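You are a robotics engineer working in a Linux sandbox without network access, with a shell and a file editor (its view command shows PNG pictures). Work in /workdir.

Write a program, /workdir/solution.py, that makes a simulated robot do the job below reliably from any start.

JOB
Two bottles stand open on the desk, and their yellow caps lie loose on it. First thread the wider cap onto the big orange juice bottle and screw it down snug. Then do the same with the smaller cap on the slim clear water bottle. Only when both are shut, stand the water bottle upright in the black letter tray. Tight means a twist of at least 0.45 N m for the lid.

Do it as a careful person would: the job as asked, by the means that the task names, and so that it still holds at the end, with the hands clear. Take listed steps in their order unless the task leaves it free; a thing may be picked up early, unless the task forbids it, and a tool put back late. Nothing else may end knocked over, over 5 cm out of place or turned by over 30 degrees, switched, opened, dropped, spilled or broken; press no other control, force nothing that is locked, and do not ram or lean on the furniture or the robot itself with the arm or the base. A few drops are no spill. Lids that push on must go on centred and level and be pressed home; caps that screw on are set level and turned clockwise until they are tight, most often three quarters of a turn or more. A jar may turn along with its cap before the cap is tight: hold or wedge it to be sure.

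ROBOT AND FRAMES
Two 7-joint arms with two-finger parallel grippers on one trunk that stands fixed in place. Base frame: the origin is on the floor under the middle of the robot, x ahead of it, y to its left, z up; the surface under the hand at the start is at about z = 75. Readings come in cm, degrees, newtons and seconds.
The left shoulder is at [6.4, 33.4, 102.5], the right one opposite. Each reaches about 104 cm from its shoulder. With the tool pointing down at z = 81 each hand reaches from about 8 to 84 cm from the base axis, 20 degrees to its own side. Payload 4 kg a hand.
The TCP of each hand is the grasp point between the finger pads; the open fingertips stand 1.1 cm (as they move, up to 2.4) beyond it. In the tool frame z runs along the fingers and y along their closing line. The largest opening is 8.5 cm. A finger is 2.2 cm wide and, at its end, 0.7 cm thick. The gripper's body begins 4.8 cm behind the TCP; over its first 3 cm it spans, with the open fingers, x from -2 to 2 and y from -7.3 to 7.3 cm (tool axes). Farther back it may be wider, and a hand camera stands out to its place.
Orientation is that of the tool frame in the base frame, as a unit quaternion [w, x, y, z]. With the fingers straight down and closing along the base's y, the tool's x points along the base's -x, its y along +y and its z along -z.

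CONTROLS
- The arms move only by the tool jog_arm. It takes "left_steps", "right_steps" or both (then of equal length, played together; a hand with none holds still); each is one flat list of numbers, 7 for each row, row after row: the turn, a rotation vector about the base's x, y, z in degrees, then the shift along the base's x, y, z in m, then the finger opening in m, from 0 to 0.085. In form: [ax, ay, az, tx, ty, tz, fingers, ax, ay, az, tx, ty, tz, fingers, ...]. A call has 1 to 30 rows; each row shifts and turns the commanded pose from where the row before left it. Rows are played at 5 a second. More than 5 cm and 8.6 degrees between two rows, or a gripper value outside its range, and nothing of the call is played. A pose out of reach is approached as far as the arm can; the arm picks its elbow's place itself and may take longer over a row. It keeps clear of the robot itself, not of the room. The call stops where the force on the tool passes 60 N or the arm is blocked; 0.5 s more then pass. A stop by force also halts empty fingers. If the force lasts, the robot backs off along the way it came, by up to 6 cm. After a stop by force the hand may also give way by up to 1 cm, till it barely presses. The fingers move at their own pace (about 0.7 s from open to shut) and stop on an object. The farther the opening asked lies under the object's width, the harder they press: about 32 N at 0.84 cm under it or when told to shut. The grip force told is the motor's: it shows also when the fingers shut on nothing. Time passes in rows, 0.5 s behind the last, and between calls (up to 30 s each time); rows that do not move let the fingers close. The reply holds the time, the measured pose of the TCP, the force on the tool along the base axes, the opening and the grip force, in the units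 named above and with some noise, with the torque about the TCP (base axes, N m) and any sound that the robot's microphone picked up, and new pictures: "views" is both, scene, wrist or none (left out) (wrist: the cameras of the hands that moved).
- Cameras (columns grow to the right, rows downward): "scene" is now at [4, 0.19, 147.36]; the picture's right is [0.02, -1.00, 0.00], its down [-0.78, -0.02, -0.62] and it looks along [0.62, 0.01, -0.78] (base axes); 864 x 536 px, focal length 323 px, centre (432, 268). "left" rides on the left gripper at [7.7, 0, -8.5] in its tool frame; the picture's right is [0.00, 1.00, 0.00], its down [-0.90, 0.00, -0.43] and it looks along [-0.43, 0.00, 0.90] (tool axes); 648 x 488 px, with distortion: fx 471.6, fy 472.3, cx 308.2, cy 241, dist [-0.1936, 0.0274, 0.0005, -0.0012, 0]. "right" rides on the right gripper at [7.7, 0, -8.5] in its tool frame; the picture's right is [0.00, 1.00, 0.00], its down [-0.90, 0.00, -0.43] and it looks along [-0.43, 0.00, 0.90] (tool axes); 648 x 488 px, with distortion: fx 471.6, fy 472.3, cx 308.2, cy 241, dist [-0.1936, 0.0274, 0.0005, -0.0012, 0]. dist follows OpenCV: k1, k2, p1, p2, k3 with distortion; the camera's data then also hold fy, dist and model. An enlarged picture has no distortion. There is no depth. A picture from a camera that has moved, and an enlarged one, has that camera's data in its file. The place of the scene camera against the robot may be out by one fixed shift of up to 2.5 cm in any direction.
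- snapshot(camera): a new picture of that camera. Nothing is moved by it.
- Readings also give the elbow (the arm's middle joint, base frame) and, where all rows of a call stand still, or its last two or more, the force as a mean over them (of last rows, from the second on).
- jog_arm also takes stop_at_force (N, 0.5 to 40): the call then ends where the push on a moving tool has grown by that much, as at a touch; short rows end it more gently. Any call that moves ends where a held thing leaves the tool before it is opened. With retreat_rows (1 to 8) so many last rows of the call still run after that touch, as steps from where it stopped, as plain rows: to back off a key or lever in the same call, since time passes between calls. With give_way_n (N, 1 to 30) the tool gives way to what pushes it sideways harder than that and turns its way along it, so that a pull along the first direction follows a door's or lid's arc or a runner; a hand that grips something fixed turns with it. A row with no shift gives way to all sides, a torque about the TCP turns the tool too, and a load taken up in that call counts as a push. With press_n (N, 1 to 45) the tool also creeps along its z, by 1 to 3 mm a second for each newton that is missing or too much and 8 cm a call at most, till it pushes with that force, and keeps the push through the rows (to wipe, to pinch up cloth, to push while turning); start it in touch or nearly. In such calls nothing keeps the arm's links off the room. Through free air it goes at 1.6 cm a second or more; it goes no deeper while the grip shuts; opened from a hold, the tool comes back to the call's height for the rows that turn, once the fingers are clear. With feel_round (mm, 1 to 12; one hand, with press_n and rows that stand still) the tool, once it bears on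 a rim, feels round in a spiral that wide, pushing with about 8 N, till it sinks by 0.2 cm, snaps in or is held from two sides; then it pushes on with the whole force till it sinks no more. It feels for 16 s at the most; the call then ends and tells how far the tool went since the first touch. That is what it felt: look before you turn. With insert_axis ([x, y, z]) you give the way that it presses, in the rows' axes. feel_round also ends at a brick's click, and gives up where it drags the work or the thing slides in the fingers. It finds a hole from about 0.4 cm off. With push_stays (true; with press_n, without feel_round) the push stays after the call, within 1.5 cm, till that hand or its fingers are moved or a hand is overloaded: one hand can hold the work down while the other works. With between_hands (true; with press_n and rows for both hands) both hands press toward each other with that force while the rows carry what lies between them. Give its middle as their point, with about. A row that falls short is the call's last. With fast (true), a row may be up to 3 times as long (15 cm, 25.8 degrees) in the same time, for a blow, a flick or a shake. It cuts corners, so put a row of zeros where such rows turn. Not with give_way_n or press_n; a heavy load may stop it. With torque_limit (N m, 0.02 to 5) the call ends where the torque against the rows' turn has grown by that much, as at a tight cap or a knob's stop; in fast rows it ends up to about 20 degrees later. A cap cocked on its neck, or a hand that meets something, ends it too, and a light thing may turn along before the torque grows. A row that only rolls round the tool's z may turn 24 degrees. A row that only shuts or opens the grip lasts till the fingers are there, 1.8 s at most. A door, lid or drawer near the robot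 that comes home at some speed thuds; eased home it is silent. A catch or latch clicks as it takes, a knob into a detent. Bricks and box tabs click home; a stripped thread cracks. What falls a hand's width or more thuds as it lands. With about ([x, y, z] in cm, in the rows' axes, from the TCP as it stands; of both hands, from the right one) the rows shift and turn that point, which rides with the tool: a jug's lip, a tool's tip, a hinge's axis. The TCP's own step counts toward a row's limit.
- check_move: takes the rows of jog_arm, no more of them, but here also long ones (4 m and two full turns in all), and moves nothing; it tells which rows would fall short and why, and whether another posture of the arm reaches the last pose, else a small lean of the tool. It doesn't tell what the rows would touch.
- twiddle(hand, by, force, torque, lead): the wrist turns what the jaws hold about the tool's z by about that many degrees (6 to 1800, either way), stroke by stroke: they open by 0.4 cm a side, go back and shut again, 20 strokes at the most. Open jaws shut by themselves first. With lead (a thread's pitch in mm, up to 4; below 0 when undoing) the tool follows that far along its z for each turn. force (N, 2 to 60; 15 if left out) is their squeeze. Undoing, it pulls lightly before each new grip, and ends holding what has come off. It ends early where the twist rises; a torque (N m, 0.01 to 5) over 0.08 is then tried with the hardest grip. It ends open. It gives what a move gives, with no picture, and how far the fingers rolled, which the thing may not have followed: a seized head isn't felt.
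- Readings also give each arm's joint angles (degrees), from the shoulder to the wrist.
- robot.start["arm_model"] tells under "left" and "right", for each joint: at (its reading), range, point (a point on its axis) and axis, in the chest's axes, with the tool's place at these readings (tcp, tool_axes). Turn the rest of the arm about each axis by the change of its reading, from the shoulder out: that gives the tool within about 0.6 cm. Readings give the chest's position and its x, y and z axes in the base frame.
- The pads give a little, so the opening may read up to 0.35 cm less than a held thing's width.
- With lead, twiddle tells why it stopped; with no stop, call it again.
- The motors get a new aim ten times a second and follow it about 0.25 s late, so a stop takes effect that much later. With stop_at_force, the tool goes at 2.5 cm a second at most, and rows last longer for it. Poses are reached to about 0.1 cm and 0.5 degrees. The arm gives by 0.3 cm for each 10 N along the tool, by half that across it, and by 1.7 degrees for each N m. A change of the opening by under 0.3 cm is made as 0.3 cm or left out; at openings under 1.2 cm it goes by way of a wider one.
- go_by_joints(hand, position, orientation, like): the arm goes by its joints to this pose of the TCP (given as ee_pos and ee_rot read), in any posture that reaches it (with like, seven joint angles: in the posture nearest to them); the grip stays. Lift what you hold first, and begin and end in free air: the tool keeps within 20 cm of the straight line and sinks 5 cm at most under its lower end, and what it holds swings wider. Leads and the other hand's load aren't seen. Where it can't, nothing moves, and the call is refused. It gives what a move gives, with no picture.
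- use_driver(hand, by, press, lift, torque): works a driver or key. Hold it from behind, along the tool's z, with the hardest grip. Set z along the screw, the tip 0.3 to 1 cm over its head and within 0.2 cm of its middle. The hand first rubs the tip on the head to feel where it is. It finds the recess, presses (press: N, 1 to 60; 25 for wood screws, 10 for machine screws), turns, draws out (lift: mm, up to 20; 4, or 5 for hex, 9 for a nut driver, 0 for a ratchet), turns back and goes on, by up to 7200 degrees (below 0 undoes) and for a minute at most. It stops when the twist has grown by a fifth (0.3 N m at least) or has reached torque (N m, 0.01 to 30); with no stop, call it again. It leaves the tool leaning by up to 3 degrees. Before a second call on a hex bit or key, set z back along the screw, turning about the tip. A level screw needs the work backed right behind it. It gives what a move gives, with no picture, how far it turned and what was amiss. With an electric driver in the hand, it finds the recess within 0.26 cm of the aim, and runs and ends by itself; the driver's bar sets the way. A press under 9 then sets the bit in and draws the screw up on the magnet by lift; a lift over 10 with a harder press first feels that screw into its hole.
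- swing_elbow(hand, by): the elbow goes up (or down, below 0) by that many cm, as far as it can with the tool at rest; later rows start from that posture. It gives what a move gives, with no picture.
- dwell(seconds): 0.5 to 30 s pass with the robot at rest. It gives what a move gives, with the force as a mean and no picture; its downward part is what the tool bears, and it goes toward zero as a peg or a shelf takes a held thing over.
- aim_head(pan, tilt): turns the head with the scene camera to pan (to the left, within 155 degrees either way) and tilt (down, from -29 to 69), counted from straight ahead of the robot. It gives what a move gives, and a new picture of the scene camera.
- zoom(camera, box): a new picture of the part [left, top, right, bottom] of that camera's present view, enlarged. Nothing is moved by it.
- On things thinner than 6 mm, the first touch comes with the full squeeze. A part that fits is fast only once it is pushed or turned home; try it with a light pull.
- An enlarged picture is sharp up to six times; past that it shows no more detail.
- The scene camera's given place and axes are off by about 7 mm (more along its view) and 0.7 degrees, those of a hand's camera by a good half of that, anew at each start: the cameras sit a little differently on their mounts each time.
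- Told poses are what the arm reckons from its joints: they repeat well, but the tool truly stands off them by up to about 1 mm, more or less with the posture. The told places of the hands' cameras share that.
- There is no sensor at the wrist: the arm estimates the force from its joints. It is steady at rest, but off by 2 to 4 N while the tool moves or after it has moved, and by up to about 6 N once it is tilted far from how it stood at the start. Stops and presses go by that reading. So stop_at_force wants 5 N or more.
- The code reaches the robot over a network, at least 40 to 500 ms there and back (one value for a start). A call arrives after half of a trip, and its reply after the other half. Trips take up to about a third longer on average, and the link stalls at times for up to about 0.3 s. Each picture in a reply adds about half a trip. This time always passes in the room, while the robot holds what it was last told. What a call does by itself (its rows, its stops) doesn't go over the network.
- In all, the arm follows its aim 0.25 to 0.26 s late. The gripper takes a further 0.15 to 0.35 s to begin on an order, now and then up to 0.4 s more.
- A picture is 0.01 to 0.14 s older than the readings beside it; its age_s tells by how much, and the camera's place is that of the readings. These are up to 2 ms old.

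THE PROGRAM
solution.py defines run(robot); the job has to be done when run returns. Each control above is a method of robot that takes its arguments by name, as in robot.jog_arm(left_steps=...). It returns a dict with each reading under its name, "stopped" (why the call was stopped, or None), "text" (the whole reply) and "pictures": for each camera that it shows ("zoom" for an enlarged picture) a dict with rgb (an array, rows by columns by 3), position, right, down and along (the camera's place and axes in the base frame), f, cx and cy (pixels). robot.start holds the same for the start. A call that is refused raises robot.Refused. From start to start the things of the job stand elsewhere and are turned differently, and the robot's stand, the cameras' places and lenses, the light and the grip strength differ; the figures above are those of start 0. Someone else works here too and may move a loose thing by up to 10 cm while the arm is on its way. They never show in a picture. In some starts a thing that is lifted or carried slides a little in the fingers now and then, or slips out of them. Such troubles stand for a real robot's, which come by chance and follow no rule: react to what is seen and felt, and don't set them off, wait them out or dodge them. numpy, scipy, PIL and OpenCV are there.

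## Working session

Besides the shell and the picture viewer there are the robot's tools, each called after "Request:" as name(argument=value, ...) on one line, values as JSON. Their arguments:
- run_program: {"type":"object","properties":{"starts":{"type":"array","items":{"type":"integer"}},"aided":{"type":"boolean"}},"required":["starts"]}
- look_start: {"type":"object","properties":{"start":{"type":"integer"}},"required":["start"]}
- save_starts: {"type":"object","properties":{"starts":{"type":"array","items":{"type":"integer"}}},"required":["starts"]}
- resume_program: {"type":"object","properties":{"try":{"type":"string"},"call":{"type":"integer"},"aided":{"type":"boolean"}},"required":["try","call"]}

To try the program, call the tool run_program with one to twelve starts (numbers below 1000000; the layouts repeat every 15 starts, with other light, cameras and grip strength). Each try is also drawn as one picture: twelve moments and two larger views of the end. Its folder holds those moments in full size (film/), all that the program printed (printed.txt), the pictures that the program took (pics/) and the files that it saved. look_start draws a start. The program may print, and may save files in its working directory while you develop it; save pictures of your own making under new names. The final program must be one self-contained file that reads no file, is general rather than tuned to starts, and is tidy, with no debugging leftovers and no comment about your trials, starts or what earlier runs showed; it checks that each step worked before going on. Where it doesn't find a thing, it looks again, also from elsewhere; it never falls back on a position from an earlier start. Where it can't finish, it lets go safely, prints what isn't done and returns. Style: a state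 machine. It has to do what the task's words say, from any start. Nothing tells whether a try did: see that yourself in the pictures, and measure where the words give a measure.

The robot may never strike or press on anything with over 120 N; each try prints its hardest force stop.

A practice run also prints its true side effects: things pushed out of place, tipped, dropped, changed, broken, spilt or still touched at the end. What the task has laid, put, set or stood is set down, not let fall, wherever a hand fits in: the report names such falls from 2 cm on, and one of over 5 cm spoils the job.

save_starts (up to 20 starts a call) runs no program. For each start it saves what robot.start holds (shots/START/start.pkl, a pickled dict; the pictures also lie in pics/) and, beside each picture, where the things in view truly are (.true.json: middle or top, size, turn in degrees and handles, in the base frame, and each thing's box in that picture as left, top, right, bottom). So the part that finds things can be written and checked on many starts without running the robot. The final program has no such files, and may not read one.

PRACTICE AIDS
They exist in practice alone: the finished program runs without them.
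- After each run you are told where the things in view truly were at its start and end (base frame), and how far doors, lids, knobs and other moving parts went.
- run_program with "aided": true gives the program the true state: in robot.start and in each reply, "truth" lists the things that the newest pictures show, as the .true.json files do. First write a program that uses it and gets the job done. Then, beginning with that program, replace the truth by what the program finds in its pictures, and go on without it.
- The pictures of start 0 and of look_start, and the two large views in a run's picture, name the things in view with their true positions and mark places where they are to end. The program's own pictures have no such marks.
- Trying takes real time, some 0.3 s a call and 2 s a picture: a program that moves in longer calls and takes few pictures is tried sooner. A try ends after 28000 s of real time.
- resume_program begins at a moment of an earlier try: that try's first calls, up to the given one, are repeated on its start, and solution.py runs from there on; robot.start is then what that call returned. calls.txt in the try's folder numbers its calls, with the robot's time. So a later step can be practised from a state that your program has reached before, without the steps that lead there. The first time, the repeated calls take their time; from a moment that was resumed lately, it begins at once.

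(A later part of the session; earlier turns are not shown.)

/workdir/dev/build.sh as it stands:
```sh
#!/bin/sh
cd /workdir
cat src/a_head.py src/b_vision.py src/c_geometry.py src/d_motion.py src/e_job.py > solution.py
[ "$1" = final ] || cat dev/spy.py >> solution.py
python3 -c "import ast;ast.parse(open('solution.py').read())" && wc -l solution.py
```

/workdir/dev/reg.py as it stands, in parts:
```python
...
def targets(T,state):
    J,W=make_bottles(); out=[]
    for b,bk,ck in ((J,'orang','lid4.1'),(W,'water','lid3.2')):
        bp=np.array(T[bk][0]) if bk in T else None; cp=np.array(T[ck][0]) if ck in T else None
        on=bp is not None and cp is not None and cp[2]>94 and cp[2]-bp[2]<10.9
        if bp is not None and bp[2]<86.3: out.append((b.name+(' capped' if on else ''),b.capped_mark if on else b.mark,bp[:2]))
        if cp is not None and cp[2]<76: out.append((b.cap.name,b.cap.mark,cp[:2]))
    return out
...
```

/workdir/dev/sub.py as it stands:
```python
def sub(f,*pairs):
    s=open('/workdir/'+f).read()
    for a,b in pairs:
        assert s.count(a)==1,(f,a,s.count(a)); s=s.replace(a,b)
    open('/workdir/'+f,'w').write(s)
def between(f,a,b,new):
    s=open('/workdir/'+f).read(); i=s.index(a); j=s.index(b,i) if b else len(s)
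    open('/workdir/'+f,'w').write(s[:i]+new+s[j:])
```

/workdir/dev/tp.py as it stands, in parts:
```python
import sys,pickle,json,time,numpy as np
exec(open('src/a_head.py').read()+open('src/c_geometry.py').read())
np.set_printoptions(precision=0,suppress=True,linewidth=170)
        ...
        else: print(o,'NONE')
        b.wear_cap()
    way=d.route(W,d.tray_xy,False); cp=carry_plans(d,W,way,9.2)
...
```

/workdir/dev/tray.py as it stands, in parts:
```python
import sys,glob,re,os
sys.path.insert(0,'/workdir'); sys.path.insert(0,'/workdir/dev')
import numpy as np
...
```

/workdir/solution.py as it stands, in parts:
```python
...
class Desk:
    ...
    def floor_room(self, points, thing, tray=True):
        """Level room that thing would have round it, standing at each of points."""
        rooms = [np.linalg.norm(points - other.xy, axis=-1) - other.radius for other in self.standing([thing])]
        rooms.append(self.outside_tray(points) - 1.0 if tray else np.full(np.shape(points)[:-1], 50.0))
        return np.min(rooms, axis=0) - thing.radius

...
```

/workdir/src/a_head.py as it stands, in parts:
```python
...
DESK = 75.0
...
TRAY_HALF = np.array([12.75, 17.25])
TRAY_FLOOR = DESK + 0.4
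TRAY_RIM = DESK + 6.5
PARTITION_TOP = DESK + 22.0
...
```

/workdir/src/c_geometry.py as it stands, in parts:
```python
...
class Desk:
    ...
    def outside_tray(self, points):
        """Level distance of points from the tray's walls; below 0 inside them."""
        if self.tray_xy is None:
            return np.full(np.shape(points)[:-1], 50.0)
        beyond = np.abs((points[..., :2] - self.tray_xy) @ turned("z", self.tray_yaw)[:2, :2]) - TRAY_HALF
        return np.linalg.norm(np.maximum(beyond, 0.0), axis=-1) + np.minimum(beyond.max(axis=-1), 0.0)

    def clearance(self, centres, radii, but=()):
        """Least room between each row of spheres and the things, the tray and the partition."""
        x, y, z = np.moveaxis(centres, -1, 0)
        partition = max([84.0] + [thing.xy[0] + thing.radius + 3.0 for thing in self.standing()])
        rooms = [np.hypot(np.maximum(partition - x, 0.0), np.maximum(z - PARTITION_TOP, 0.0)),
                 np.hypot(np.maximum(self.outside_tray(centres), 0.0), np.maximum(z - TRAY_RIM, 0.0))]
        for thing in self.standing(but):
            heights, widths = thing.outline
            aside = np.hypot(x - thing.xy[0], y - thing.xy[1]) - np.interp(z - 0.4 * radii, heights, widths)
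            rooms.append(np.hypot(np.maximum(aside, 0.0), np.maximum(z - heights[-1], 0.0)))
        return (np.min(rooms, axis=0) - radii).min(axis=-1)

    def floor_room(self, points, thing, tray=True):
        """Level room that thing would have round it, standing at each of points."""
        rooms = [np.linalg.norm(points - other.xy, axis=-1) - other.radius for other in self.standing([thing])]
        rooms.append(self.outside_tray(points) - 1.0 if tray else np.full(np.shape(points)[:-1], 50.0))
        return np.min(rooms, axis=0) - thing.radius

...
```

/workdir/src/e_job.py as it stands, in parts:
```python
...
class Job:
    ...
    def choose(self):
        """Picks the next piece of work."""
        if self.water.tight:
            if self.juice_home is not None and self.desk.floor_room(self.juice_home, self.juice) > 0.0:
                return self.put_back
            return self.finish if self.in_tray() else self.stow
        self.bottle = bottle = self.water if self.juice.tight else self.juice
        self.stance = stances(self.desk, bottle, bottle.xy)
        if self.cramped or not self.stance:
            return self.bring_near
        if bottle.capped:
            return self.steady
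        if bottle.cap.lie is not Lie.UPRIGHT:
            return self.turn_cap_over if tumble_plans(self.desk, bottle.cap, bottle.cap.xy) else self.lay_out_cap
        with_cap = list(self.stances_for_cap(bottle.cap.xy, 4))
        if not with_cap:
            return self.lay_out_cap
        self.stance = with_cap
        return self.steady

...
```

```bash
cd /workdir && cat > /tmp/e3.py <<'EOF'
import sys; sys.path.insert(0,'/workdir/dev')
from sub import sub
sub('src/a_head.py',
("TRAY_FLOOR = DESK + 0.4\n", "TRAY_DOUBT = 2.5   # how far the head's camera may misplace the tray\nTRAY_FLOOR = DESK + 0.4\n"))
sub('src/c_geometry.py',
("np.hypot(np.maximum(self.outside_tray(centres), 0.0), np.maximum(z - TRAY_RIM, 0.0))]",
 "np.hypot(np.maximum(self.outside_tray(centres) - TRAY_DOUBT, 0.0), np.maximum(z - TRAY_RIM, 0.0))]"),
("rooms.append(self.outside_tray(points) - 1.0 if tray", "rooms.append(self.outside_tray(points) - TRAY_DOUBT if tray"))
EOF
python3 /tmp/e3.py; sed -i 's/b.wear_cap()/b.set_capped(True)/' dev/tp.py; sed -i 's/b.capped_mark if on else b.mark/b.marks[bool(on)]/' dev/reg.py; awk 'length>120' src/*.py; dev/build.sh; cat dev/tp.py
```

```text
1469 solution.py
import sys,pickle,json,time,numpy as np
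exec(open('src/a_head.py').read()+open('src/c_geometry.py').read())
np.set_printoptions(precision=0,suppress=True,linewidth=170)
def layout(i):
    T={}
    for j in (i,i%15,i%15+15):
      if j<20:
        for c in ('scene','left','right'):
            for t in json.load(open(f'shots/{j}/pics/000_{c}.true.json'))['things']:
                if 'centre' in t: T[t['size'][0]]=np.array(t['centre'][:2])
                else: T['tray']=t
    T.setdefault(4.1,np.array([37,-29.]))
    J,W=make_bottles(); J.xy,W.xy,J.cap.xy,W.cap.xy=T[8.2],T[6.4],T[4.1],T[3.2]
    d=Desk([J,W,J.cap,W.cap]); d.tray_xy=np.array(T['tray']['top'][:2]); d.tray_yaw=T['tray']['yaw']
    return d,J,W
if __name__=='__main__':
  for i in range(15):
    d,J,W=layout(i)
    for b in (J,W):
        t0=time.time(); st=stances(d,b,b.xy); o=f'{i} {b.name[:5]} {b.xy} '
        if not st:
            for xy in free_spots(d,b,7.0):
                if distance(xy,SHOULDER['right'])>60: continue
                st=stances(d,b,xy); way=st and d.route(b,xy); cp=way and carry_plans(d,b,way,2.7)
                if cp: o+=f'MOVE {xy} via{len(way)} {cp[0].side} pitch {np.degrees(np.arcsin(-cp[0].pose[1][2,2])):.0f} {cp[0].joints[0]} '; b.xy=xy; break
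        for k,p in enumerate(st[:5]):
            y=pick_yaws(d,b.cap,b.cap.xy,b.xy,body('left',p.joints[-1],b.hold_gap[1]))
            if len(y)>=4: break
        if st: print(o,k,'yaw',p.yaw,'m %.0f/%.0f'%(p.merit,st[0].merit),p.joints[-1],'pick',len(y),'t%.1f'%(time.time()-t0))
        else: print(o,'NONE')
        b.set_capped(True)
    way=d.route(W,d.tray_xy,False); cp=carry_plans(d,W,way,9.2)
    print('    stow',len(way),cp and (cp[0].side,round(np.degrees(np.arcsin(-cp[0].pose[1][2,2]))),cp[0].joints[0]))
```

```bash
cd /workdir && cat > /tmp/e4.py <<'EOF'
import sys; sys.path.insert(0,'/workdir/dev')
from sub import sub
sub('src/e_job.py',
("self.desk.floor_room(self.juice_home, self.juice) > 0.0:", "self.desk.floor_room(self.juice_home, self.juice, tray=False) > 0.0:"))
EOF
python3 /tmp/e4.py; awk 'length>120' src/*.py; python3 dev/tp.py; dev/build.sh final; python3 -m pyflakes solution.py 2>&1 | head
```

```text
0 juice [ 66. -33.]  0 yaw -72 m 70/70 [ 36.  68.   0.  62.  58. -43. 139.] pick 18 t0.3
0 water [48. 10.]  0 yaw -96 m 59/59 [-32.  59. -36. 104. -53.  61. -36.] pick 18 t0.3
    stow 2 ('left', 90, array([  28.,   23.,    0.,   66.,   -0.,   91., -150.]))
1 juice [ 27. -20.]  0 yaw -108 m 70/70 [  38.   52.   -0.  117. -108.   75.  -10.] pick 6 t0.3
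1 water [49.  6.]  0 yaw -96 m 63/63 [-16.  54. -19. 103. -68.  70. -28.] pick 18 t0.3
    stow 2 ('left', 90, array([  32.,   27.,    0.,   59.,    0.,   94., -150.]))
2 juice [ 46. -17.]  0 yaw -108 m 74/74 [ 23.  60.   0.  86. -87.  77. -35.] pick 8 t0.3
2 water [67. -1.] MOVE [57. -3.] via2 right pitch 78 [  25.   39.   -0.   41.   -7.   91. -148.]  0 yaw -72 m 65/65 [  10.   51.    0.  111. -113.   70.  -17.] pick 12 t0.5
    stow 2 ('left', 90, array([  35.,   38.,    0.,   41.,   -0.,  101., -150.]))
3 juice [ 59. -37.]  0 yaw -96 m 75/75 [ 35.  77.   0.  40. -92.  59. -65.] pick 18 t0.4
3 water [74.  5.] MOVE [57. -3.] via2 left pitch 66 [ 29.  41.   0.  41.  14.  79. 144.]  0 yaw -72 m 67/67 [  10.   51.    0.  111. -113.   70.  -17.] pick 10 t0.5
    stow 2 ('left', 90, array([  35.,   38.,    0.,   41.,   -0.,  101., -150.]))
4 juice [ 45. -42.]  4 yaw -60 m 69/76 [  45.   65.  -33.   86.   -9.  -47. -145.] pick 0 t1.2
4 water [36.  3.]  4 yaw -120 m 60/68 [-27.  65. -51. 106. -33.  57. -48.] pick 0 t0.8
    stow 2 ('left', 90, array([  45.,   15.,    0.,   78.,   -0.,   88., -150.]))
5 juice [ 48. -19.]  0 yaw -84 m 74/74 [  29.   54.    0.  108. -121.   68.  -16.] pick 15 t0.3
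5 water [69. 13.] MOVE [54.  0.] via2 left pitch 78 [ 21.  39.  -0.  41.   7.  91. 147.]  0 yaw -84 m 65/65 [  4.  52.   0. 106. -94.  75. -23.] pick 18 t0.5
    stow 2 ('left', 90, array([  35.,   38.,   -0.,   41.,    0.,  101., -150.]))
6 juice [ 53. -26.]  4 yaw -60 m 64/77 [  24.   61.  -35.  103.   12.  -50. -154.] pick 0 t1.1
6 water [63.  7.] MOVE [54.  3.] via2 left pitch 90 [  25.   38.    0.   41.    0.  101. -150.]  0 yaw -84 m 65/65 [ -0.  52.   0. 106. -91.  77. -22.] pick 13 t0.6
    stow 2 ('left', 90, array([  32.,   38.,    0.,   41.,    0.,  101., -150.]))
7 juice [50.  2.]  0 yaw -72 m 49/49 [   5.   51.    0.  126. -112.   77.   -2.] pick 18 t0.3
7 water [61.  4.] MOVE [ 60. -12.] via2 right pitch 78 [  31.   39.   -0.   41.   -7.   91. -147.]  0 yaw -108 m 62/62 [  3.  73. -32.  55. -51.  72. -62.] pick 17 t0.5
    stow 3 ('left', 66, array([  33.,   41.,    0.,   41.,  -14.,   79., -143.]))
8 juice [ 63. -27.]  0 yaw -96 m 70/70 [ 27.  74.   0.  47. -90.  66. -61.] pick 18 t0.4
8 water [46.  6.]  0 yaw -96 m 65/65 [-17.  53. -19. 110. -69.  69. -24.] pick 18 t0.3
    stow 2 ('left', 90, array([  34.,   23.,    0.,   65.,    0.,   91., -150.]))
9 juice [ 73. -31.] MOVE [ 66. -33.] via2 right pitch 78 [  -1.   39.   -0.   41.   -7.   91. -147.]  0 yaw -72 m 70/70 [ 36.  68.   0.  63.  57. -43. 139.] pick 15 t0.5
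9 water [69. 10.] MOVE [54.  3.] via2 left pitch 78 [ 24.  39.   0.  41.   7.  91. 147.]  0 yaw -84 m 65/65 [ -0.  52.   0. 106. -91.  77. -22.] pick 10 t0.5
    stow 2 ('left', 90, array([  32.,   38.,    0.,   41.,    0.,  101., -150.]))
10 juice [43. -7.]  0 yaw -96 m 74/74 [ 13.  53.   0. 113. -94.  77. -14.] pick 18 t0.3
10 water [30.  8.]  4 yaw -120 m 60/63 [-27.  56. -37. 117. -42.  64. -31.] pick 0 t0.8
    stow 2 ('left', 90, array([  -9.,   11.,  -67.,   89.,   10.,   87., -132.]))
11 juice [ 46. -35.]  3 yaw -72 m 63/65 [ 63.  59.  18.  95.  25. -58. 155.] pick 0 t0.8
11 water [48. -3.]  0 yaw -108 m 69/69 [-13.  61. -35.  92. -54.  63. -42.] pick 17 t0.3
    stow 2 ('left', 90, array([  41.,   34.,    0.,   47.,    0.,   99., -150.]))
12 juice [ 50. -31.]  0 yaw -84 m 76/76 [  39.   59.    0.   88. -124.   57.  -27.] pick 6 t0.3
12 water [60. -6.]  0 yaw -72 m 64/64 [  12.   53.   -0.  103. -113.   67.  -22.] pick 18 t0.3
    stow 2 ('left', 78, array([  32.,   39.,    0.,   41.,   -7.,   91., -147.]))
13 juice [78. -6.] MOVE [ 63. -15.] via2 right pitch 66 [ 26.  41.   0.  41.  14.  79. 144.]  0 yaw -72 m 72/72 [  22.   58.    0.   92. -121.   61.  -26.] pick 18 t0.5
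13 water [67. 14.] MOVE [48. -6.] via2 left pitch 90 [ 17.  38.   0.  41.  -0. 101. 150.]  0 yaw -108 m 70/70 [  1.  58. -18.  90. -68.  72. -37.] pick 12 t0.5
    stow 2 ('left', 90, array([  43.,   38.,    0.,   41.,   -0.,  101., -150.]))
14 juice [ 61. -29.]  0 yaw -72 m 70/70 [ 36.  62.   0.  79.  49. -49. 151.] pick 18 t0.4
14 water [60. 12.] MOVE [54.  3.] via2 left pitch 90 [ 21.  38.   0.  41.   0. 101. 150.]  0 yaw -84 m 65/65 [ -0.  52.   0. 106. -91.  77. -22.] pick 18 t0.6
    stow 2 ('left', 90, array([  32.,   38.,    0.,   41.,    0.,  101., -150.]))
1405 solution.py
python3.13: No module named pyflakes
```

Request:
run_program(starts=[510,511,512,513,514,515,516,517,518,519,520,521])

```text
start 510: the program ran to its end; ended at 458 s after 217 calls; force stops 0; side effects: none; picture: runs/047_start510/film.png
truly, at the start (base frame, cm): orange juice bottle middle [66.1, -33.0, 85.4], turned 60.0 degrees; water bottle middle [48.2, 10.4, 85.6], turned 63.0 degrees; letter tray top [45.2, 36.9, 75.4], turned 176.0 degrees; lid middle [40.0, -10.0, 75.6], turned 90.0 degrees; lid middle [42.0, -34.0, 75.7], turned 90.0 degrees
truly, at the end (base frame, cm): orange juice bottle middle [66.4, -33.2, 85.4], turned 57.0 degrees; water bottle middle [47.1, 38.7, 86.0], turned 35.0 degrees; letter tray top [45.2, 36.9, 75.4], turned 176.0 degrees; lid middle [47.1, 38.7, 96.4], turned -89.0 degrees
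The wide cap is on the juice bottle, tightened with 0.75 N m.
The small cap is on the water bottle, tightened with 0.70 N m.
Both bottles are shut, and the water bottle stands in the tray.

start 511: the program ran to its end; ended at 446 s after 215 calls; force stops 0; side effects: none; picture: runs/047_start511/film.png
truly, at the start (base frame, cm): orange juice bottle middle [27.3, -19.9, 85.4], turned 20.0 degrees; water bottle middle [48.9, 6.2, 85.6], turned 19.0 degrees; letter tray top [37.9, 33.9, 75.4], turned 136.0 degrees; lid middle [37.0, -29.0, 75.7], turned 90.0 degrees; lid middle [35.0, -5.0, 75.6], turned 90.0 degrees; letter tray middle [37.9, 33.9, 78.2], turned 136.0 degrees
truly, at the end (base frame, cm): orange juice bottle middle [27.2, -19.8, 85.4], turned 20.0 degrees; water bottle middle [38.2, 31.7, 86.0], turned 9.0 degrees; lid middle [38.2, 31.7, 96.4], turned -70.0 degrees; lid middle [27.2, -19.8, 95.4], turned 3.0 degrees
The wide cap is on the juice bottle, tightened with 0.64 N m.
The small cap is on the water bottle, tightened with 0.78 N m.
Both bottles are shut, and the water bottle stands in the tray.

start 512: the program ran to its end; ended at 507 s after 209 calls; force stops 0; side effects: none; picture: runs/047_start512/film.png
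truly, at the start (base frame, cm): orange juice bottle middle [46.5, -17.1, 85.4], turned -67.0 degrees; water bottle middle [67.1, -0.6, 85.6], turned 97.0 degrees; letter tray top [59.9, 24.0, 75.4], turned -115.0 degrees; lid middle [42.0, -29.0, 75.7], turned 90.0 degrees; lid middle [40.0, -5.0, 75.6], turned 90.0 degrees
truly, at the end (base frame, cm): orange juice bottle middle [46.6, -17.2, 85.4], turned -70.0 degrees; water bottle middle [61.2, 23.5, 86.0], turned 89.0 degrees; letter tray top [59.9, 24.0, 75.4], turned -115.0 degrees
The wide cap is on the juice bottle, tightened with 0.73 N m.
The small cap is on the water bottle, tightened with 0.71 N m.
Both bottles are shut, and the water bottle stands in the tray.

start 513: the program ran to its end; ended at 468 s after 213 calls; force stops 0; side effects: none; picture: runs/047_start513/film.png
truly, at the start (base frame, cm): orange juice bottle middle [59.1, -36.9, 85.4], turned 178.0 degrees; water bottle middle [73.8, 5.0, 85.6], turned -173.0 degrees; letter tray top [43.2, 36.9, 75.4], turned -35.0 degrees; lid middle [42.0, -24.0, 75.7], turned 90.0 degrees; lid middle [40.0, 0.0, 75.6], turned 90.0 degrees
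truly, at the end (base frame, cm): orange juice bottle middle [59.3, -37.0, 85.4], turned 179.0 degrees; water bottle middle [45.1, 39.0, 86.0], turned 177.0 degrees; letter tray top [43.2, 36.9, 75.4], turned -35.0 degrees; lid middle [45.1, 39.0, 96.4], turned -164.0 degrees; lid middle [59.3, -37.0, 95.4], turned -114.0 degrees
The wide cap is on the juice bottle, tightened with 0.75 N m.
The small cap is on the water bottle, tightened with 0.65 N m.
Both bottles are shut, and the water bottle stands in the tray.

start 514: the program ran to its end; ended at 532 s after 247 calls; force stops 0; side effects: none; picture: runs/047_start514/film.png
truly, at the start (base frame, cm): orange juice bottle middle [44.8, -41.7, 85.4], turned -157.0 degrees; water bottle middle [35.5, 3.1, 85.6], turned -116.0 degrees; letter tray top [57.8, 19.8, 75.4], turned -177.0 degrees; lid middle [40.0, -5.0, 75.6], turned 90.0 degrees; letter tray middle [57.8, 19.8, 78.2], turned -177.0 degrees; lid middle [42.0, -29.0, 75.7], turned 90.0 degrees
truly, at the end (base frame, cm): orange juice bottle middle [44.6, -41.9, 85.4], turned -158.0 degrees; water bottle middle [58.2, 21.0, 86.0], turned -119.0 degrees; letter tray top [57.8, 19.8, 75.4], turned -177.0 degrees; lid middle [44.6, -41.9, 95.4], turned 158.0 degrees
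The wide cap is on the juice bottle, tightened with 0.64 N m.
The small cap is on the water bottle, tightened with 0.69 N m.
Both bottles are shut, and the water bottle stands in the tray.

start 515: the program ran to its end; ended at 575 s after 275 calls; force stops 0; side effects: none; picture: runs/047_start515/film.png
truly, at the start (base frame, cm): orange juice bottle middle [47.5, -18.6, 85.4], turned -78.0 degrees; water bottle middle [68.8, 12.8, 85.6], turned 172.0 degrees; letter tray top [38.0, 30.3, 75.4], turned -131.0 degrees; letter tray middle [38.0, 30.3, 78.2], turned -131.0 degrees; lid middle [35.0, -5.0, 75.6], turned 90.0 degrees
truly, at the end (base frame, cm): orange juice bottle middle [47.6, -18.3, 85.4], turned -96.0 degrees; water bottle middle [40.9, 31.1, 86.0], turned 165.0 degrees; letter tray top [38.0, 30.3, 75.4], turned -132.0 degrees; lid middle [40.9, 31.1, 96.4], turned -80.0 degrees
The wide cap is on the juice bottle, tightened with 0.72 N m.
bring_near: stopped in row 7 (left hand): the held thing left the tool; the commanded pose is now the measured one
The small cap is on the water bottle, tightened with 0.61 N m.
Both bottles are shut, and the water bottle stands in the tray.

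start 516: the program ran to its end; ended at 712 s after 317 calls; force stops 0; side effects: none; picture: runs/047_start516/film.png
truly, at the start (base frame, cm): orange juice bottle middle [53.4, -26.3, 85.4], turned -46.0 degrees; water bottle middle [62.6, 6.6, 85.6], turned 127.0 degrees; letter tray top [60.8, 36.4, 75.4], turned -148.0 degrees; lid middle [42.0, -24.0, 75.7], turned 90.0 degrees; lid middle [40.0, 0.0, 75.6], turned 90.0 degrees
truly, at the end (base frame, cm): orange juice bottle middle [53.8, -26.4, 85.4], turned -45.0 degrees; water bottle middle [60.4, 36.2, 86.0], turned 101.0 degrees; lid middle [60.4, 36.2, 96.4], turned -176.0 degrees; lid middle [53.8, -26.4, 95.4], turned -92.0 degrees
seat_cap: stopped in row 4 (right hand): the held thing left the tool; the commanded pose is now the measured one
The wide cap is on the juice bottle, tightened with 0.73 N m.
The small cap is on the water bottle, tightened with 0.80 N m.
Both bottles are shut, and the water bottle stands in the tray.

start 517: the program ran to its end; ended at 520 s after 242 calls; force stops 0; side effects: none; picture: runs/047_start517/film.png
truly, at the start (base frame, cm): orange juice bottle middle [49.5, 1.5, 85.4], turned -151.0 degrees; water bottle middle [60.6, 4.3, 85.6], turned -81.0 degrees; letter tray top [56.3, 35.5, 75.4], turned 157.0 degrees; lid middle [37.0, -29.0, 75.7], turned 90.0 degrees; lid middle [35.0, -5.0, 75.6], turned 90.0 degrees
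truly, at the end (base frame, cm): orange juice bottle middle [49.3, 1.7, 85.4], turned -167.0 degrees; water bottle middle [54.0, 33.9, 86.0], turned -85.0 degrees; lid middle [54.0, 33.9, 96.4], turned -101.0 degrees
The wide cap is on the juice bottle, tightened with 0.61 N m.
The small cap is on the water bottle, tightened with 0.73 N m.
Both bottles are shut, and the water bottle stands in the tray.

start 518: the program ran to its end; ended at 451 s after 206 calls; force stops 0; side effects: none; picture: runs/047_start518/film.png
truly, at the start (base frame, cm): orange juice bottle middle [63.0, -27.2, 85.4], turned -12.0 degrees; water bottle middle [45.9, 6.2, 85.6], turned 167.0 degrees; letter tray top [49.1, 37.5, 75.4], turned 89.0 degrees; lid middle [42.0, -34.0, 75.7], turned 90.0 degrees; lid middle [40.0, -10.0, 75.6], turned 90.0 degrees
truly, at the end (base frame, cm): orange juice bottle middle [63.3, -27.1, 85.4], turned -6.0 degrees; water bottle middle [47.8, 39.8, 86.0], turned 147.0 degrees; letter tray top [49.1, 37.5, 75.4], turned 89.0 degrees; lid middle [47.8, 39.8, 96.4], turned -63.0 degrees
The wide cap is on the juice bottle, tightened with 0.71 N m.
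The small cap is on the water bottle, tightened with 0.59 N m.
Both bottles are shut, and the water bottle stands in the tray.

start 519: the program ran to its end; ended at 572 s after 272 calls; force stops 0; side effects: none; picture: runs/047_start519/film.png
truly, at the start (base frame, cm): orange juice bottle middle [72.7, -30.8, 85.4], turned 157.0 degrees; water bottle middle [68.7, 9.7, 85.6], turned -116.0 degrees; letter tray top [61.4, 36.3, 75.4], turned 78.0 degrees; lid middle [45.0, -5.0, 75.6], turned 90.0 degrees
truly, at the end (base frame, cm): orange juice bottle middle [72.8, -30.1, 85.4], turned 159.0 degrees; water bottle middle [60.8, 38.3, 86.0], turned -127.0 degrees; letter tray top [61.4, 36.3, 75.4], turned 78.0 degrees; lid middle [60.8, 38.3, 96.4], turned 4.0 degrees
The wide cap is on the juice bottle, tightened with 0.70 N m.
The small cap is on the water bottle, tightened with 0.70 N m.
Both bottles are shut, and the water bottle stands in the tray.

start 520: the program ran to its end; ended at 515 s after 250 calls; force stops 0; side effects: none; picture: runs/047_start520/film.png
truly, at the start (base frame, cm): orange juice bottle middle [42.8, -6.7, 85.4], turned 164.0 degrees; water bottle middle [30.4, 7.7, 85.6], turned -71.0 degrees; letter tray top [38.2, 39.5, 75.4], turned 55.0 degrees; lid middle [37.0, -29.0, 75.7], turned 90.0 degrees; lid middle [35.0, -5.0, 75.6], turned 90.0 degrees; letter tray middle [38.2, 39.5, 78.2], turned 55.0 degrees
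truly, at the end (base frame, cm): orange juice bottle middle [43.1, -6.6, 85.4], turned 162.0 degrees; water bottle middle [37.0, 40.7, 86.0], turned -70.0 degrees; letter tray top [38.2, 39.5, 75.4], turned 55.0 degrees; lid middle [37.0, 40.7, 96.4], turned 40.0 degrees; letter tray middle [38.2, 39.5, 78.3], turned 55.0 degrees
The wide cap is on the juice bottle, tightened with 0.66 N m.
The small cap is on the water bottle, tightened with 0.76 N m.
Both bottles are shut, and the water bottle stands in the tray.

start 521: the program ran to its end; ended at 480 s after 224 calls; force stops 0; side effects: none; picture: runs/047_start521/film.png
truly, at the start (base frame, cm): orange juice bottle middle [46.0, -35.1, 85.4], turned 122.0 degrees; water bottle middle [47.6, -2.7, 85.6], turned -16.0 degrees; letter tray top [48.4, 38.0, 75.4], turned 87.0 degrees; lid middle [37.0, -34.0, 75.7], turned 90.0 degrees; lid middle [35.0, -10.0, 75.6], turned 90.0 degrees
truly, at the end (base frame, cm): orange juice bottle middle [46.1, -35.0, 85.4], turned 119.0 degrees; water bottle middle [47.0, 38.5, 86.0], turned -25.0 degrees; lid middle [47.0, 38.5, 96.4], turned -127.0 degrees; lid middle [46.1, -35.0, 95.4], turned -68.0 degrees
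The wide cap is on the juice bottle, tightened with 0.73 N m.
The small cap is on the water bottle, tightened with 0.68 N m.
Both bottles are shut, and the water bottle stands in the tray.
```

```bash
cd /workdir && cp solution.py dev/solution_047.py && ls runs/047_start515 runs/047_start515/film && cat dev/turns.py
```

```text
runs/047_start515:
calls.txt
film
film.png
pics
printed.txt
solution.py

runs/047_start515/film:
00_0s.png
01_22s.png
02_59s.png
03_92s.png
04_117s.png
05_147s.png
06_183s.png
07_227s.png
08_297s.png
09_391s.png
10_488s.png
11_575s.png
import sys,re,glob
for f in sorted(sum((glob.glob(f'/workdir/runs/{a}*/log.txt') for a in sys.argv[1:]),[])):
    yaw={}; cum={}; out=[]; base=None; z={}; first={}
    for l in open(f):
        m=re.search(r'truth #\d+ (\S+) \[([^]]*)\] yaw ([-\d.]+) tilt (\d+)',l)
        if m:
            k=m[1]; y=float(m[3]); cum[k]=cum.get(k,0)+((y-yaw.get(k,y)+180)%360-180); yaw[k]=y; z[k]=float(m[2].split(',')[2])
        if re.match(r'>>> \[\d+ s\] screw_down',l) and base is None: base=dict(cum)
        m=re.match(r'>>> The (wide|small) cap is on.* ([\d.]+) N m',l)
        if m:
            c,b=('lid4.1','orang') if m[1]=='wide' else ('lid3.2','water')
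            out.append(f"{m[1]} {m[2]}: rel {-(cum[c]-base[c])+(cum[b]-base[b]):.0f} bottle {cum[b]-base[b]:.0f} z {z[c]}"); base=None
    print(f.split('/')[-2],' | '.join(out),'| juice total %.0f'%cum['orang'])
```

View /workdir/runs/047_start515/film.png

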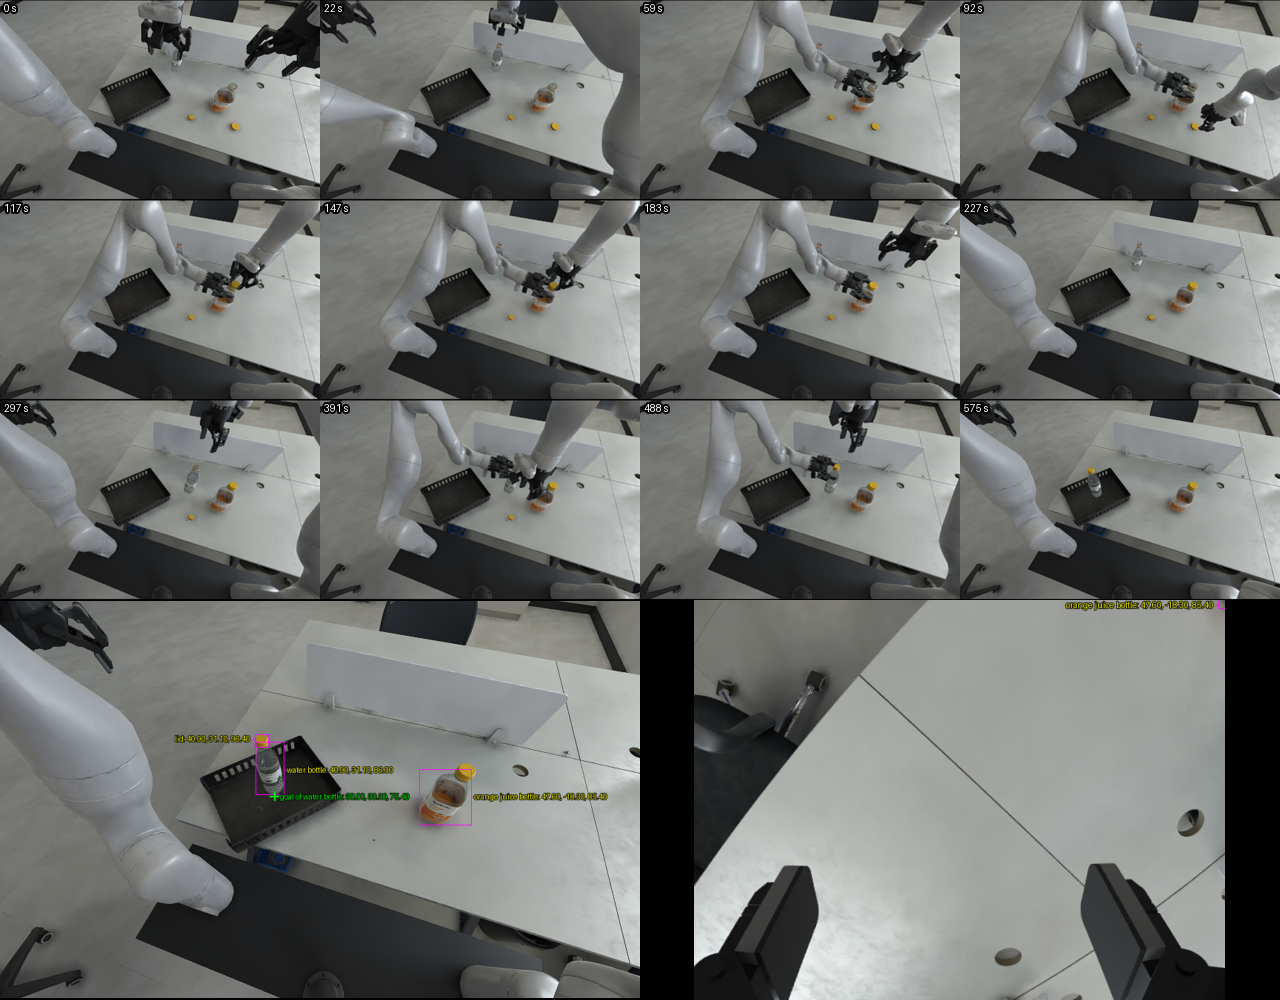

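```bash
cd /workdir && cat dev/mont.py | head -20; python3 - <<'EOF'
import glob,cv2,numpy as np
ims=[]
for d in sorted(glob.glob('runs/047_*')):
    im=cv2.imread(sorted(glob.glob(d+'/film/*.png'))[-1]); h,w=im.shape[:2]
    im=cv2.resize(im[int(h*.1):int(h*.8),int(w*.22):int(w*.95)],(520,310),interpolation=cv2.INTER_AREA)
    cv2.putText(im,d[-3:],(5,25),0,0.8,(0,0,255),2); ims.append(im)
cv2.imwrite('/tmp/ends.png',np.vstack([np.hstack(ims[i:i+3]) for i in range(0,12,3)]))
EOF
```

```text
import sys
from PIL import Image, ImageDraw
out,cols,w=sys.argv[1],int(sys.argv[2]),int(sys.argv[3]); fs=sys.argv[4:]
ims=[Image.open(f).convert('RGB') for f in fs]
ims=[im.resize((w,int(im.height*w/im.width)),Image.LANCZOS) for im in ims]
h=max(im.height for im in ims); rows=(len(ims)+cols-1)//cols
o=Image.new('RGB',(cols*w,rows*h))
for j,(im,f) in enumerate(zip(ims,fs)):
    ImageDraw.Draw(im).text((3,3),'/'.join(f.split('/')[-3::2]),fill=(255,0,0)); o.paste(im,(w*(j%cols),h*(j//cols)))
o.save(out)
```

View /tmp/ends.png

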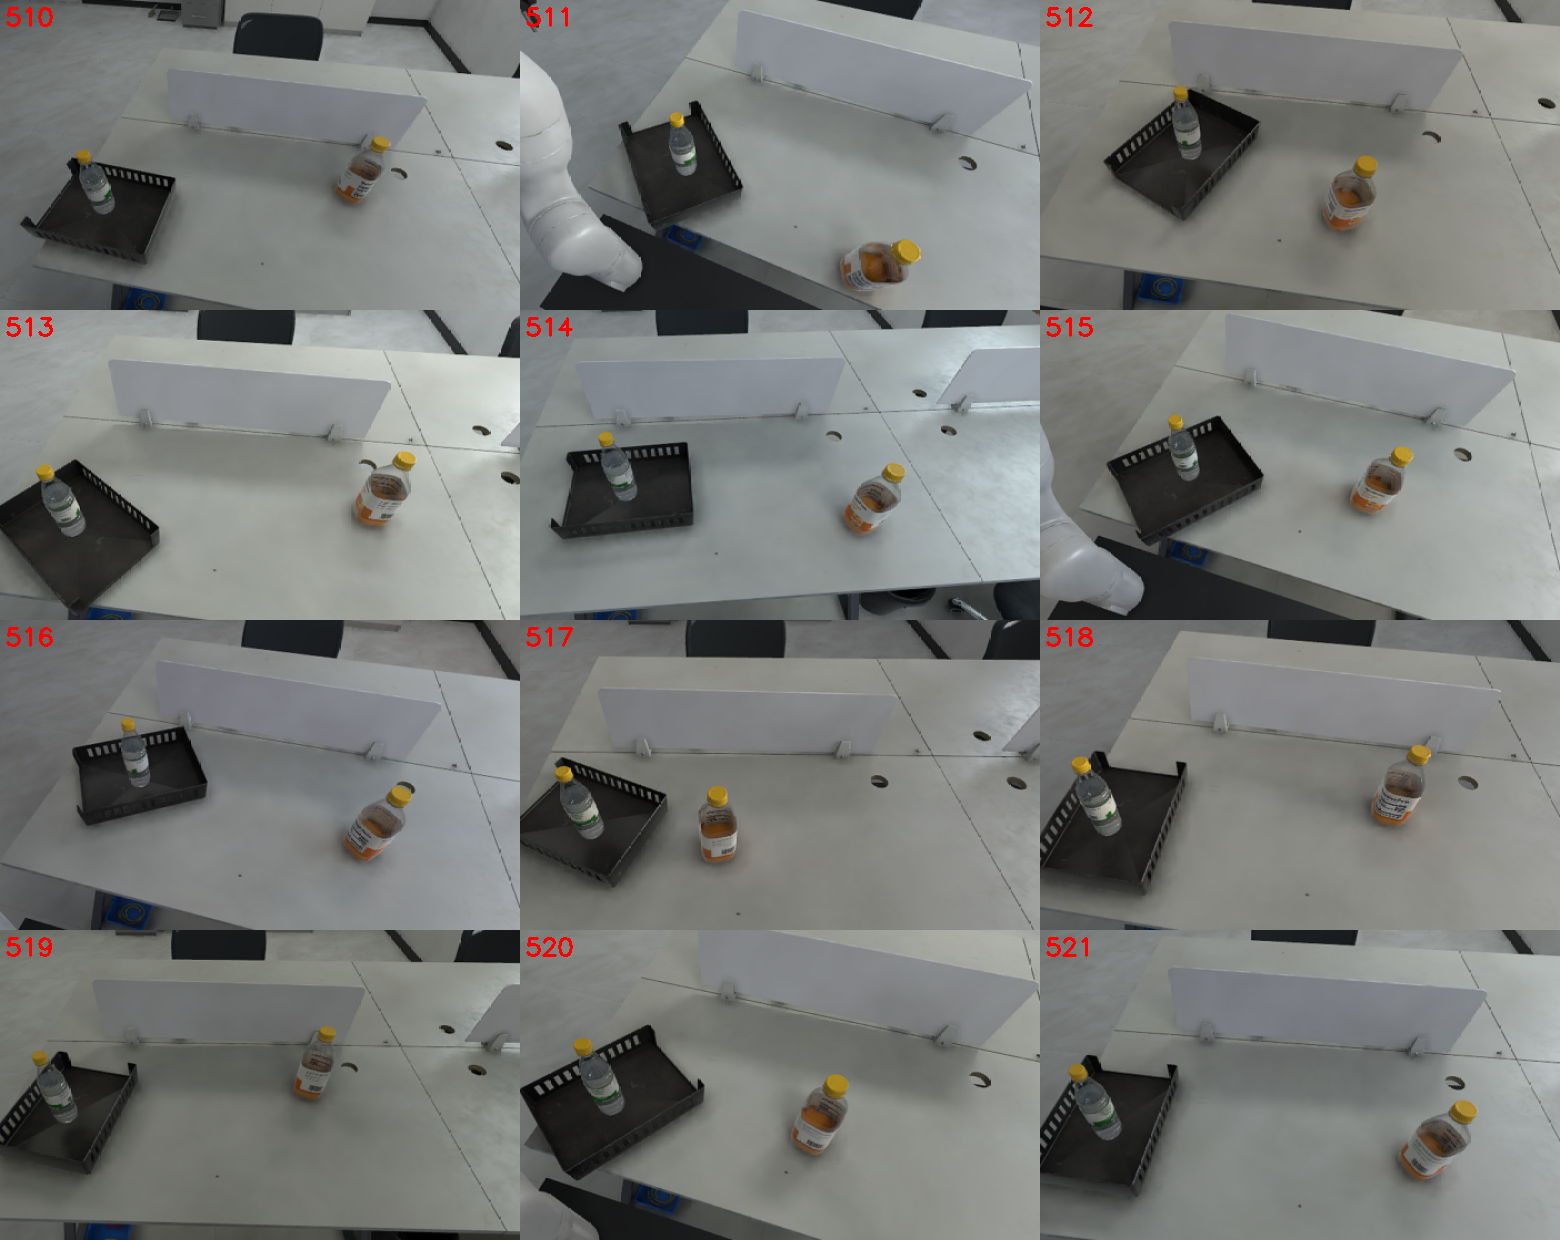

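```bash
cd /workdir && cat dev/drops.py; python3 dev/drops.py 02 03 04 2>&1 | cut -c1-260 | tail -50; ls -d runs/0[2-4]* | wc -l
```

```text
import sys,glob,re
import numpy as np
n=0
for f in sorted(sum((glob.glob(f'/workdir/runs/{a}*/log.txt') for a in sys.argv[1:]),[])):
    L=open(f).read().split('\n'); state=''; n+=1; p0={}
    for i,l in enumerate(L):
        if l.startswith('>>> ['): state=l.split()[3]
        m=re.match(r'#(\d+) jog_arm (.*?) t=(\S+) (right|left) n=(\d+) p=\[(.*?)\] g=(\S+)/',l)
        if m:
            if 'left the tool' in l:
                T=[x.strip() for x in L[i+1:i+7] if 'truth' in x]
                print(f.split('/')[3],state,m[1],p0.get(m[4]),'->',m[6],re.search(r'row \d+',l)[0],'/',m[5],'|',T[-1][6:] if T else '', '|', [x for x in L if x.startswith(('>>> Not done','>>> Both'))][-1:][0][4:12] if any(x.startswith(('>>> Not done','>>> Both')) for x in L) else '')
            p0[m[4]]=m[6]
print(n)
024_start14 fetch_cap 136 34.84, -5.06, 77.58 -> 34.82, -5.02, 103.07 row 13 / 15 | #136 lid3.2 [31.9, -2.6, 76.6] yaw 56.0 tilt 90 | Not done
028_start33 recover 211 40.11, 0.14, 103.48 -> 40.1, 0.12, 84.28 row 14 / 20 | #211 lid3.2 [38.4, -2.2, 75.6] yaw -154.0 tilt 180 | Not done
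028_start33 recover 351 57.61, -3.54, 103.48 -> 38.95, -2.05, 103.49 row 10 / 12 | #352 lid3.2 [41.9, -4.6, 75.6] yaw -167.0 tilt 180 | Not done
028_start33 give_up 418 57.88, -3.42, 103.48 -> 41.89, -4.46, 103.49 row 10 / 11 | #418 lid3.2 [39.7, -3.0, 76.0] yaw -152.0 tilt 176 | Not done
028_start34 lay_out_cap 132 35.91, -44.95, 95.99 -> 35.91, -44.99, 98.75 row 7 / 7 | #133 orang [36.6, -45.0, 85.6] yaw 176.0 tilt 4 | Both bot
032_start48 bring_near 107 73.4, 4.83, 96.93 -> 73.37, 4.81, 99.69 row 6 / 7 | #107 water [73.7, 5.6, 85.7] yaw -173.0 tilt 0 | Both bot
036_start62 bring_near 95 67.1, -0.32, 96.87 -> 67.13, -0.32, 99.64 row 6 / 7 | #95 water [66.7, -0.4, 85.7] yaw 99.0 tilt 0 | Both bot
036_start78 bring_near 103 72.83, 4.88, 97.03 -> 72.81, 4.86, 99.67 row 6 / 6 |  | Both bot
037_start73 bring_near 29 77.18, -6.18, 98.91 -> 62.06, -14.87, 98.96 row 15 / 17 | #30 orang [55.2, -21.3, 79.1] yaw 144.0 tilt 90 | Not done
037_start79 fetch_cap 63 36.03, -21.1, 77.52 -> 36.04, -21.0, 86.29 row 6 / 15 | #63 lid4.1 [35.7, -21.3, 75.7] yaw 83.0 tilt 0 | Both bot
038_start73  16 64.59, -13.35, 99.24 -> 64.52, -13.36, 98.89 row 1 / 1 | #17 orang [66.9, -12.7, 85.6] yaw -81.0 tilt 5 | 
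039_start73  14 66.39, -12.42, 98.81 -> 64.15, -13.62, 98.88 row 7 / 7 | #14 orang [57.6, -25.8, 79.1] yaw 154.0 tilt 90 | 
040_start73 bring_near 111 67.26, 14.45, 96.68 -> 67.18, 14.49, 99.38 row 6 / 7 |  | Both bot
043_start310 fetch_cap 48 36.86, -29.14, 77.38 -> 36.86, -29.15, 103.47 row 16 / 16 | #49 lid4.1 [50.2, -14.9, 75.7] yaw -175.0 tilt 180 | Not done
043_start325 recover 155 37.17, -21.42, 103.51 -> 37.19, -21.47, 103.56 row 7 / 13 | #155 lid3.2 [25.1, -35.9, 75.7] yaw 81.0 tilt 179 | Both bot
043_start325 seat_cap 294 35.58, -39.06, 103.45 -> 32.88, -14.9, 103.47 row 13 / 26 | #294 lid3.2 [25.7, -10.5, 75.8] yaw 16.0 tilt 178 | Both bot
044_start403 turn_cap_over 317 38.96, -2.63, 80.28 -> 39.17, -3.02, 80.32 row 6 / 19 | #317 lid3.2 [39.8, -3.4, 75.6] yaw 96.0 tilt 180 | Both bot
044_start409 seat_cap 189 52.87, -18.13, 103.45 -> 48.76, -31.5, 103.42 row 8 / 15 | #189 lid4.1 [43.1, -25.6, 75.7] yaw -117.0 tilt 0 | Both bot
044_start411 lay_out_cap 27 41.49, -23.75, 80.35 -> 35.58, -23.79, 80.37 row 7 / 7 | #27 lid4.1 [35.1, -23.5, 75.7] yaw 90.0 tilt 0 | Both bot
046_start418 tighten 163 62.94, -15.27, 97.44 -> 62.94, -15.29, 97.48 row 4 / 5 | #166 lid4.1 [62.7, -15.1, 95.9] yaw 160.0 tilt 22 | Both bot
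132
144
```

```bash
cd /workdir && sed -n '/^class Job/,$p' src/e_job.py | sed -n '1,135p'
```

```text
class Job:
    """The state machine: each state is a method that returns the next one, or None at the end."""

    def __init__(self, robot):
        self.rig = Rig(robot)
        self.arms = {side: Arm(self.rig, side) for side in SHOULDER}
        self.left, self.right = self.arms["left"], self.arms["right"]
        self.juice, self.water = make_bottles()
        self.desk = Desk([self.juice, self.water, self.juice.cap, self.water.cap])
        self.bottle = self.juice      # the one in work
        self.stance = []              # ways for the left hand to steady it
        self.juice_home = None        # where the juice belongs while it stands elsewhere
        self.unloaded_force = None    # what the left hand read before it bore down
        self.cap_as_taken = None      # how the cap lay in the fingers when they shut on it
        self.cramped = False          # whether the last setback was for want of room
        self.plan = None              # the way that an arm last set out on in this state
        self.failed_plans = []        # ways that ended in a setback; others are tried first

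    def run(self):
        state, setbacks = self.survey, Counter()
        for count in itertools.count():
            if state is None:
                return
            try:
                self.plan = None
                state = state() if count < MOST_STATES else self.give_up()
            except (Trouble, self.rig.robot.Refused) as trouble:
                print(f"{state.__name__}: {trouble}")
                setbacks[state.__name__] += 1
                self.cramped = isinstance(trouble, Cramped)
                if self.plan is not None:
                    self.failed_plans.append(self.plan)
                state = self.recover if max(setbacks.values()) < MOST_SETBACKS else self.give_up

    # -- getting about

    def launch(self, plans):
        """Takes an arm to the start of the best of plans that it has a clear swing to."""
        for last_try in (False, True):
            for plan in sorted(plans[:40], key=self.effort):
                arm = self.arms[plan.side]
                other = self.right if arm is self.left else self.left
                swing = body(arm.side, np.linspace(arm.joints, plan.joints[0], 16), OPEN)
                room, apart = self.desk.clearance(*swing), room_between(swing, body(other.side, other.joints, OPEN))
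                if room[1:].min() > min(2.5, room[-1] - 0.1) and apart[1:].min() > min(0.0, apart[0]):
                    try:
                        arm.travel(plan)
                    except self.rig.robot.Refused:
                        continue
                    self.plan = plan
                    return arm, plan
            if plans and not last_try:
                arm = self.arms[plans[0].side]
                arm.move(hover(arm.side, arm.position, arm.rotation, TRAVEL_HEIGHT + 10.0), slack=10.0)
        raise Cramped("no clear way for the arm")

    def effort(self, plan):
        swing = np.abs(plan.joints[0] - self.arms[plan.side].joints).sum()
        return 0.04 * swing + 8.0 * sum(map(plan.resembles, self.failed_plans)) - plan.merit

    def park(self, *arms):
        for arm in arms:
            if not arm.parked:
                self.launch(park_plans(self.desk, arm.side))
                arm.parked = True

    def start(self, plans):
        """Launches one of plans with the other arm cleared away; the arm with the best plan is tried first."""
        for side in dict.fromkeys(plan.side for plan in plans):
            self.park(*[arm for arm in self.arms.values() if arm.side != side])
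            with contextlib.suppress(Cramped):
                return self.launch([plan for plan in plans if plan.side == side])
        raise Cramped("no arm can get there")

    # -- looking

    def sought(self):
        return [self.juice, self.water] + [bottle.cap for bottle in (self.juice, self.water) if not bottle.capped]

    def locate_tray(self):
        """Finds the tray with the head's camera, turning the head if it has to; returns the last view."""
        for pan in (None, 25.0, -25.0, 0.0):
            if pan is not None:
                self.rig.call("aim_head", pan=pan, tilt=52.0)
            view = self.rig.view("scene")
            tray = view.find_tray()
            if tray:
                self.desk.tray_xy, self.desk.tray_yaw = tray
                break
        return view

    def scan(self):
        """Rough places of the tray and of all things, from the head's camera."""
        whole = self.locate_tray()
        tiles = []
        for x, y in itertools.product((36.0, 66.0), (-35.0, -3.0, 29.0)):
            column, row = whole.project(np.array([[x, y, DESK + 10.0]]))[0]
            half = np.array([1.0, 0.62]) * (150.0 if x < 50.0 else 115.0)
            middle = np.clip([column, row], half, np.array([whole.width, whole.height]) - half)
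            tiles.append(self.rig.view("scene", np.concatenate([middle - half, middle + half])))
        for thing in self.sought():
            sightings = [sighting for sighting in (tile.find(thing.mark) for tile in tiles)
                         if sighting and sighting.xy[0] > DESK_FRONT + thing.radius]
            if sightings:
                thing.xy = max(sightings, key=lambda sighting: sighting.support).xy

    def look_at(self, xy, unsure, height=TRAVEL_HEIGHT):
        """Looks down at xy with a hand's camera and strikes what it shows well off the list unsure."""
        sides = ("right", "left") if xy[1] < 18.0 else ("left", "right")
        arm, _ = self.start(look_plans(self.desk, sides[0], xy, height) or look_plans(self.desk, sides[1], xy, height))
        view = arm.view()
        for thing in list(unsure):
            sighting = view.find(thing.mark) or isinstance(thing, Cap) and view.find_on_edge(thing.mark)
            if sighting:
                thing.xy = sighting.xy
                if distance(view.origin, thing.xy) < 20.0 or distance(xy, thing.xy) < 4.0:
                    unsure.remove(thing)
                    if isinstance(thing, Cap):
                        thing.lie, thing.axis = view.lie(thing.mark, sighting), sighting.axis
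        return view

    def has_changed(self, view, bottle):
        """Whether view shows bottle with its cap on where it was taken to be off, or the other way round."""
        return (not view.find(bottle.mark, near=bottle.xy)
                and view.find(bottle.marks[not bottle.capped], near=bottle.xy) is not None)

    def sight(self, view, thing, tolerance):
        """Where view shows thing, which has to be about where it was."""
        sighting = (view.find_on_edge if thing.lie is Lie.ON_EDGE else view.find)(thing.mark, near=thing.xy)
        if sighting is None:
            raise Trouble(f"the {thing.name} isn't to be seen")
        if distance(sighting.xy, thing.xy) > tolerance:
            thing.xy = sighting.xy
            raise Trouble(f"the {thing.name} has moved")
        return sighting.xy
```

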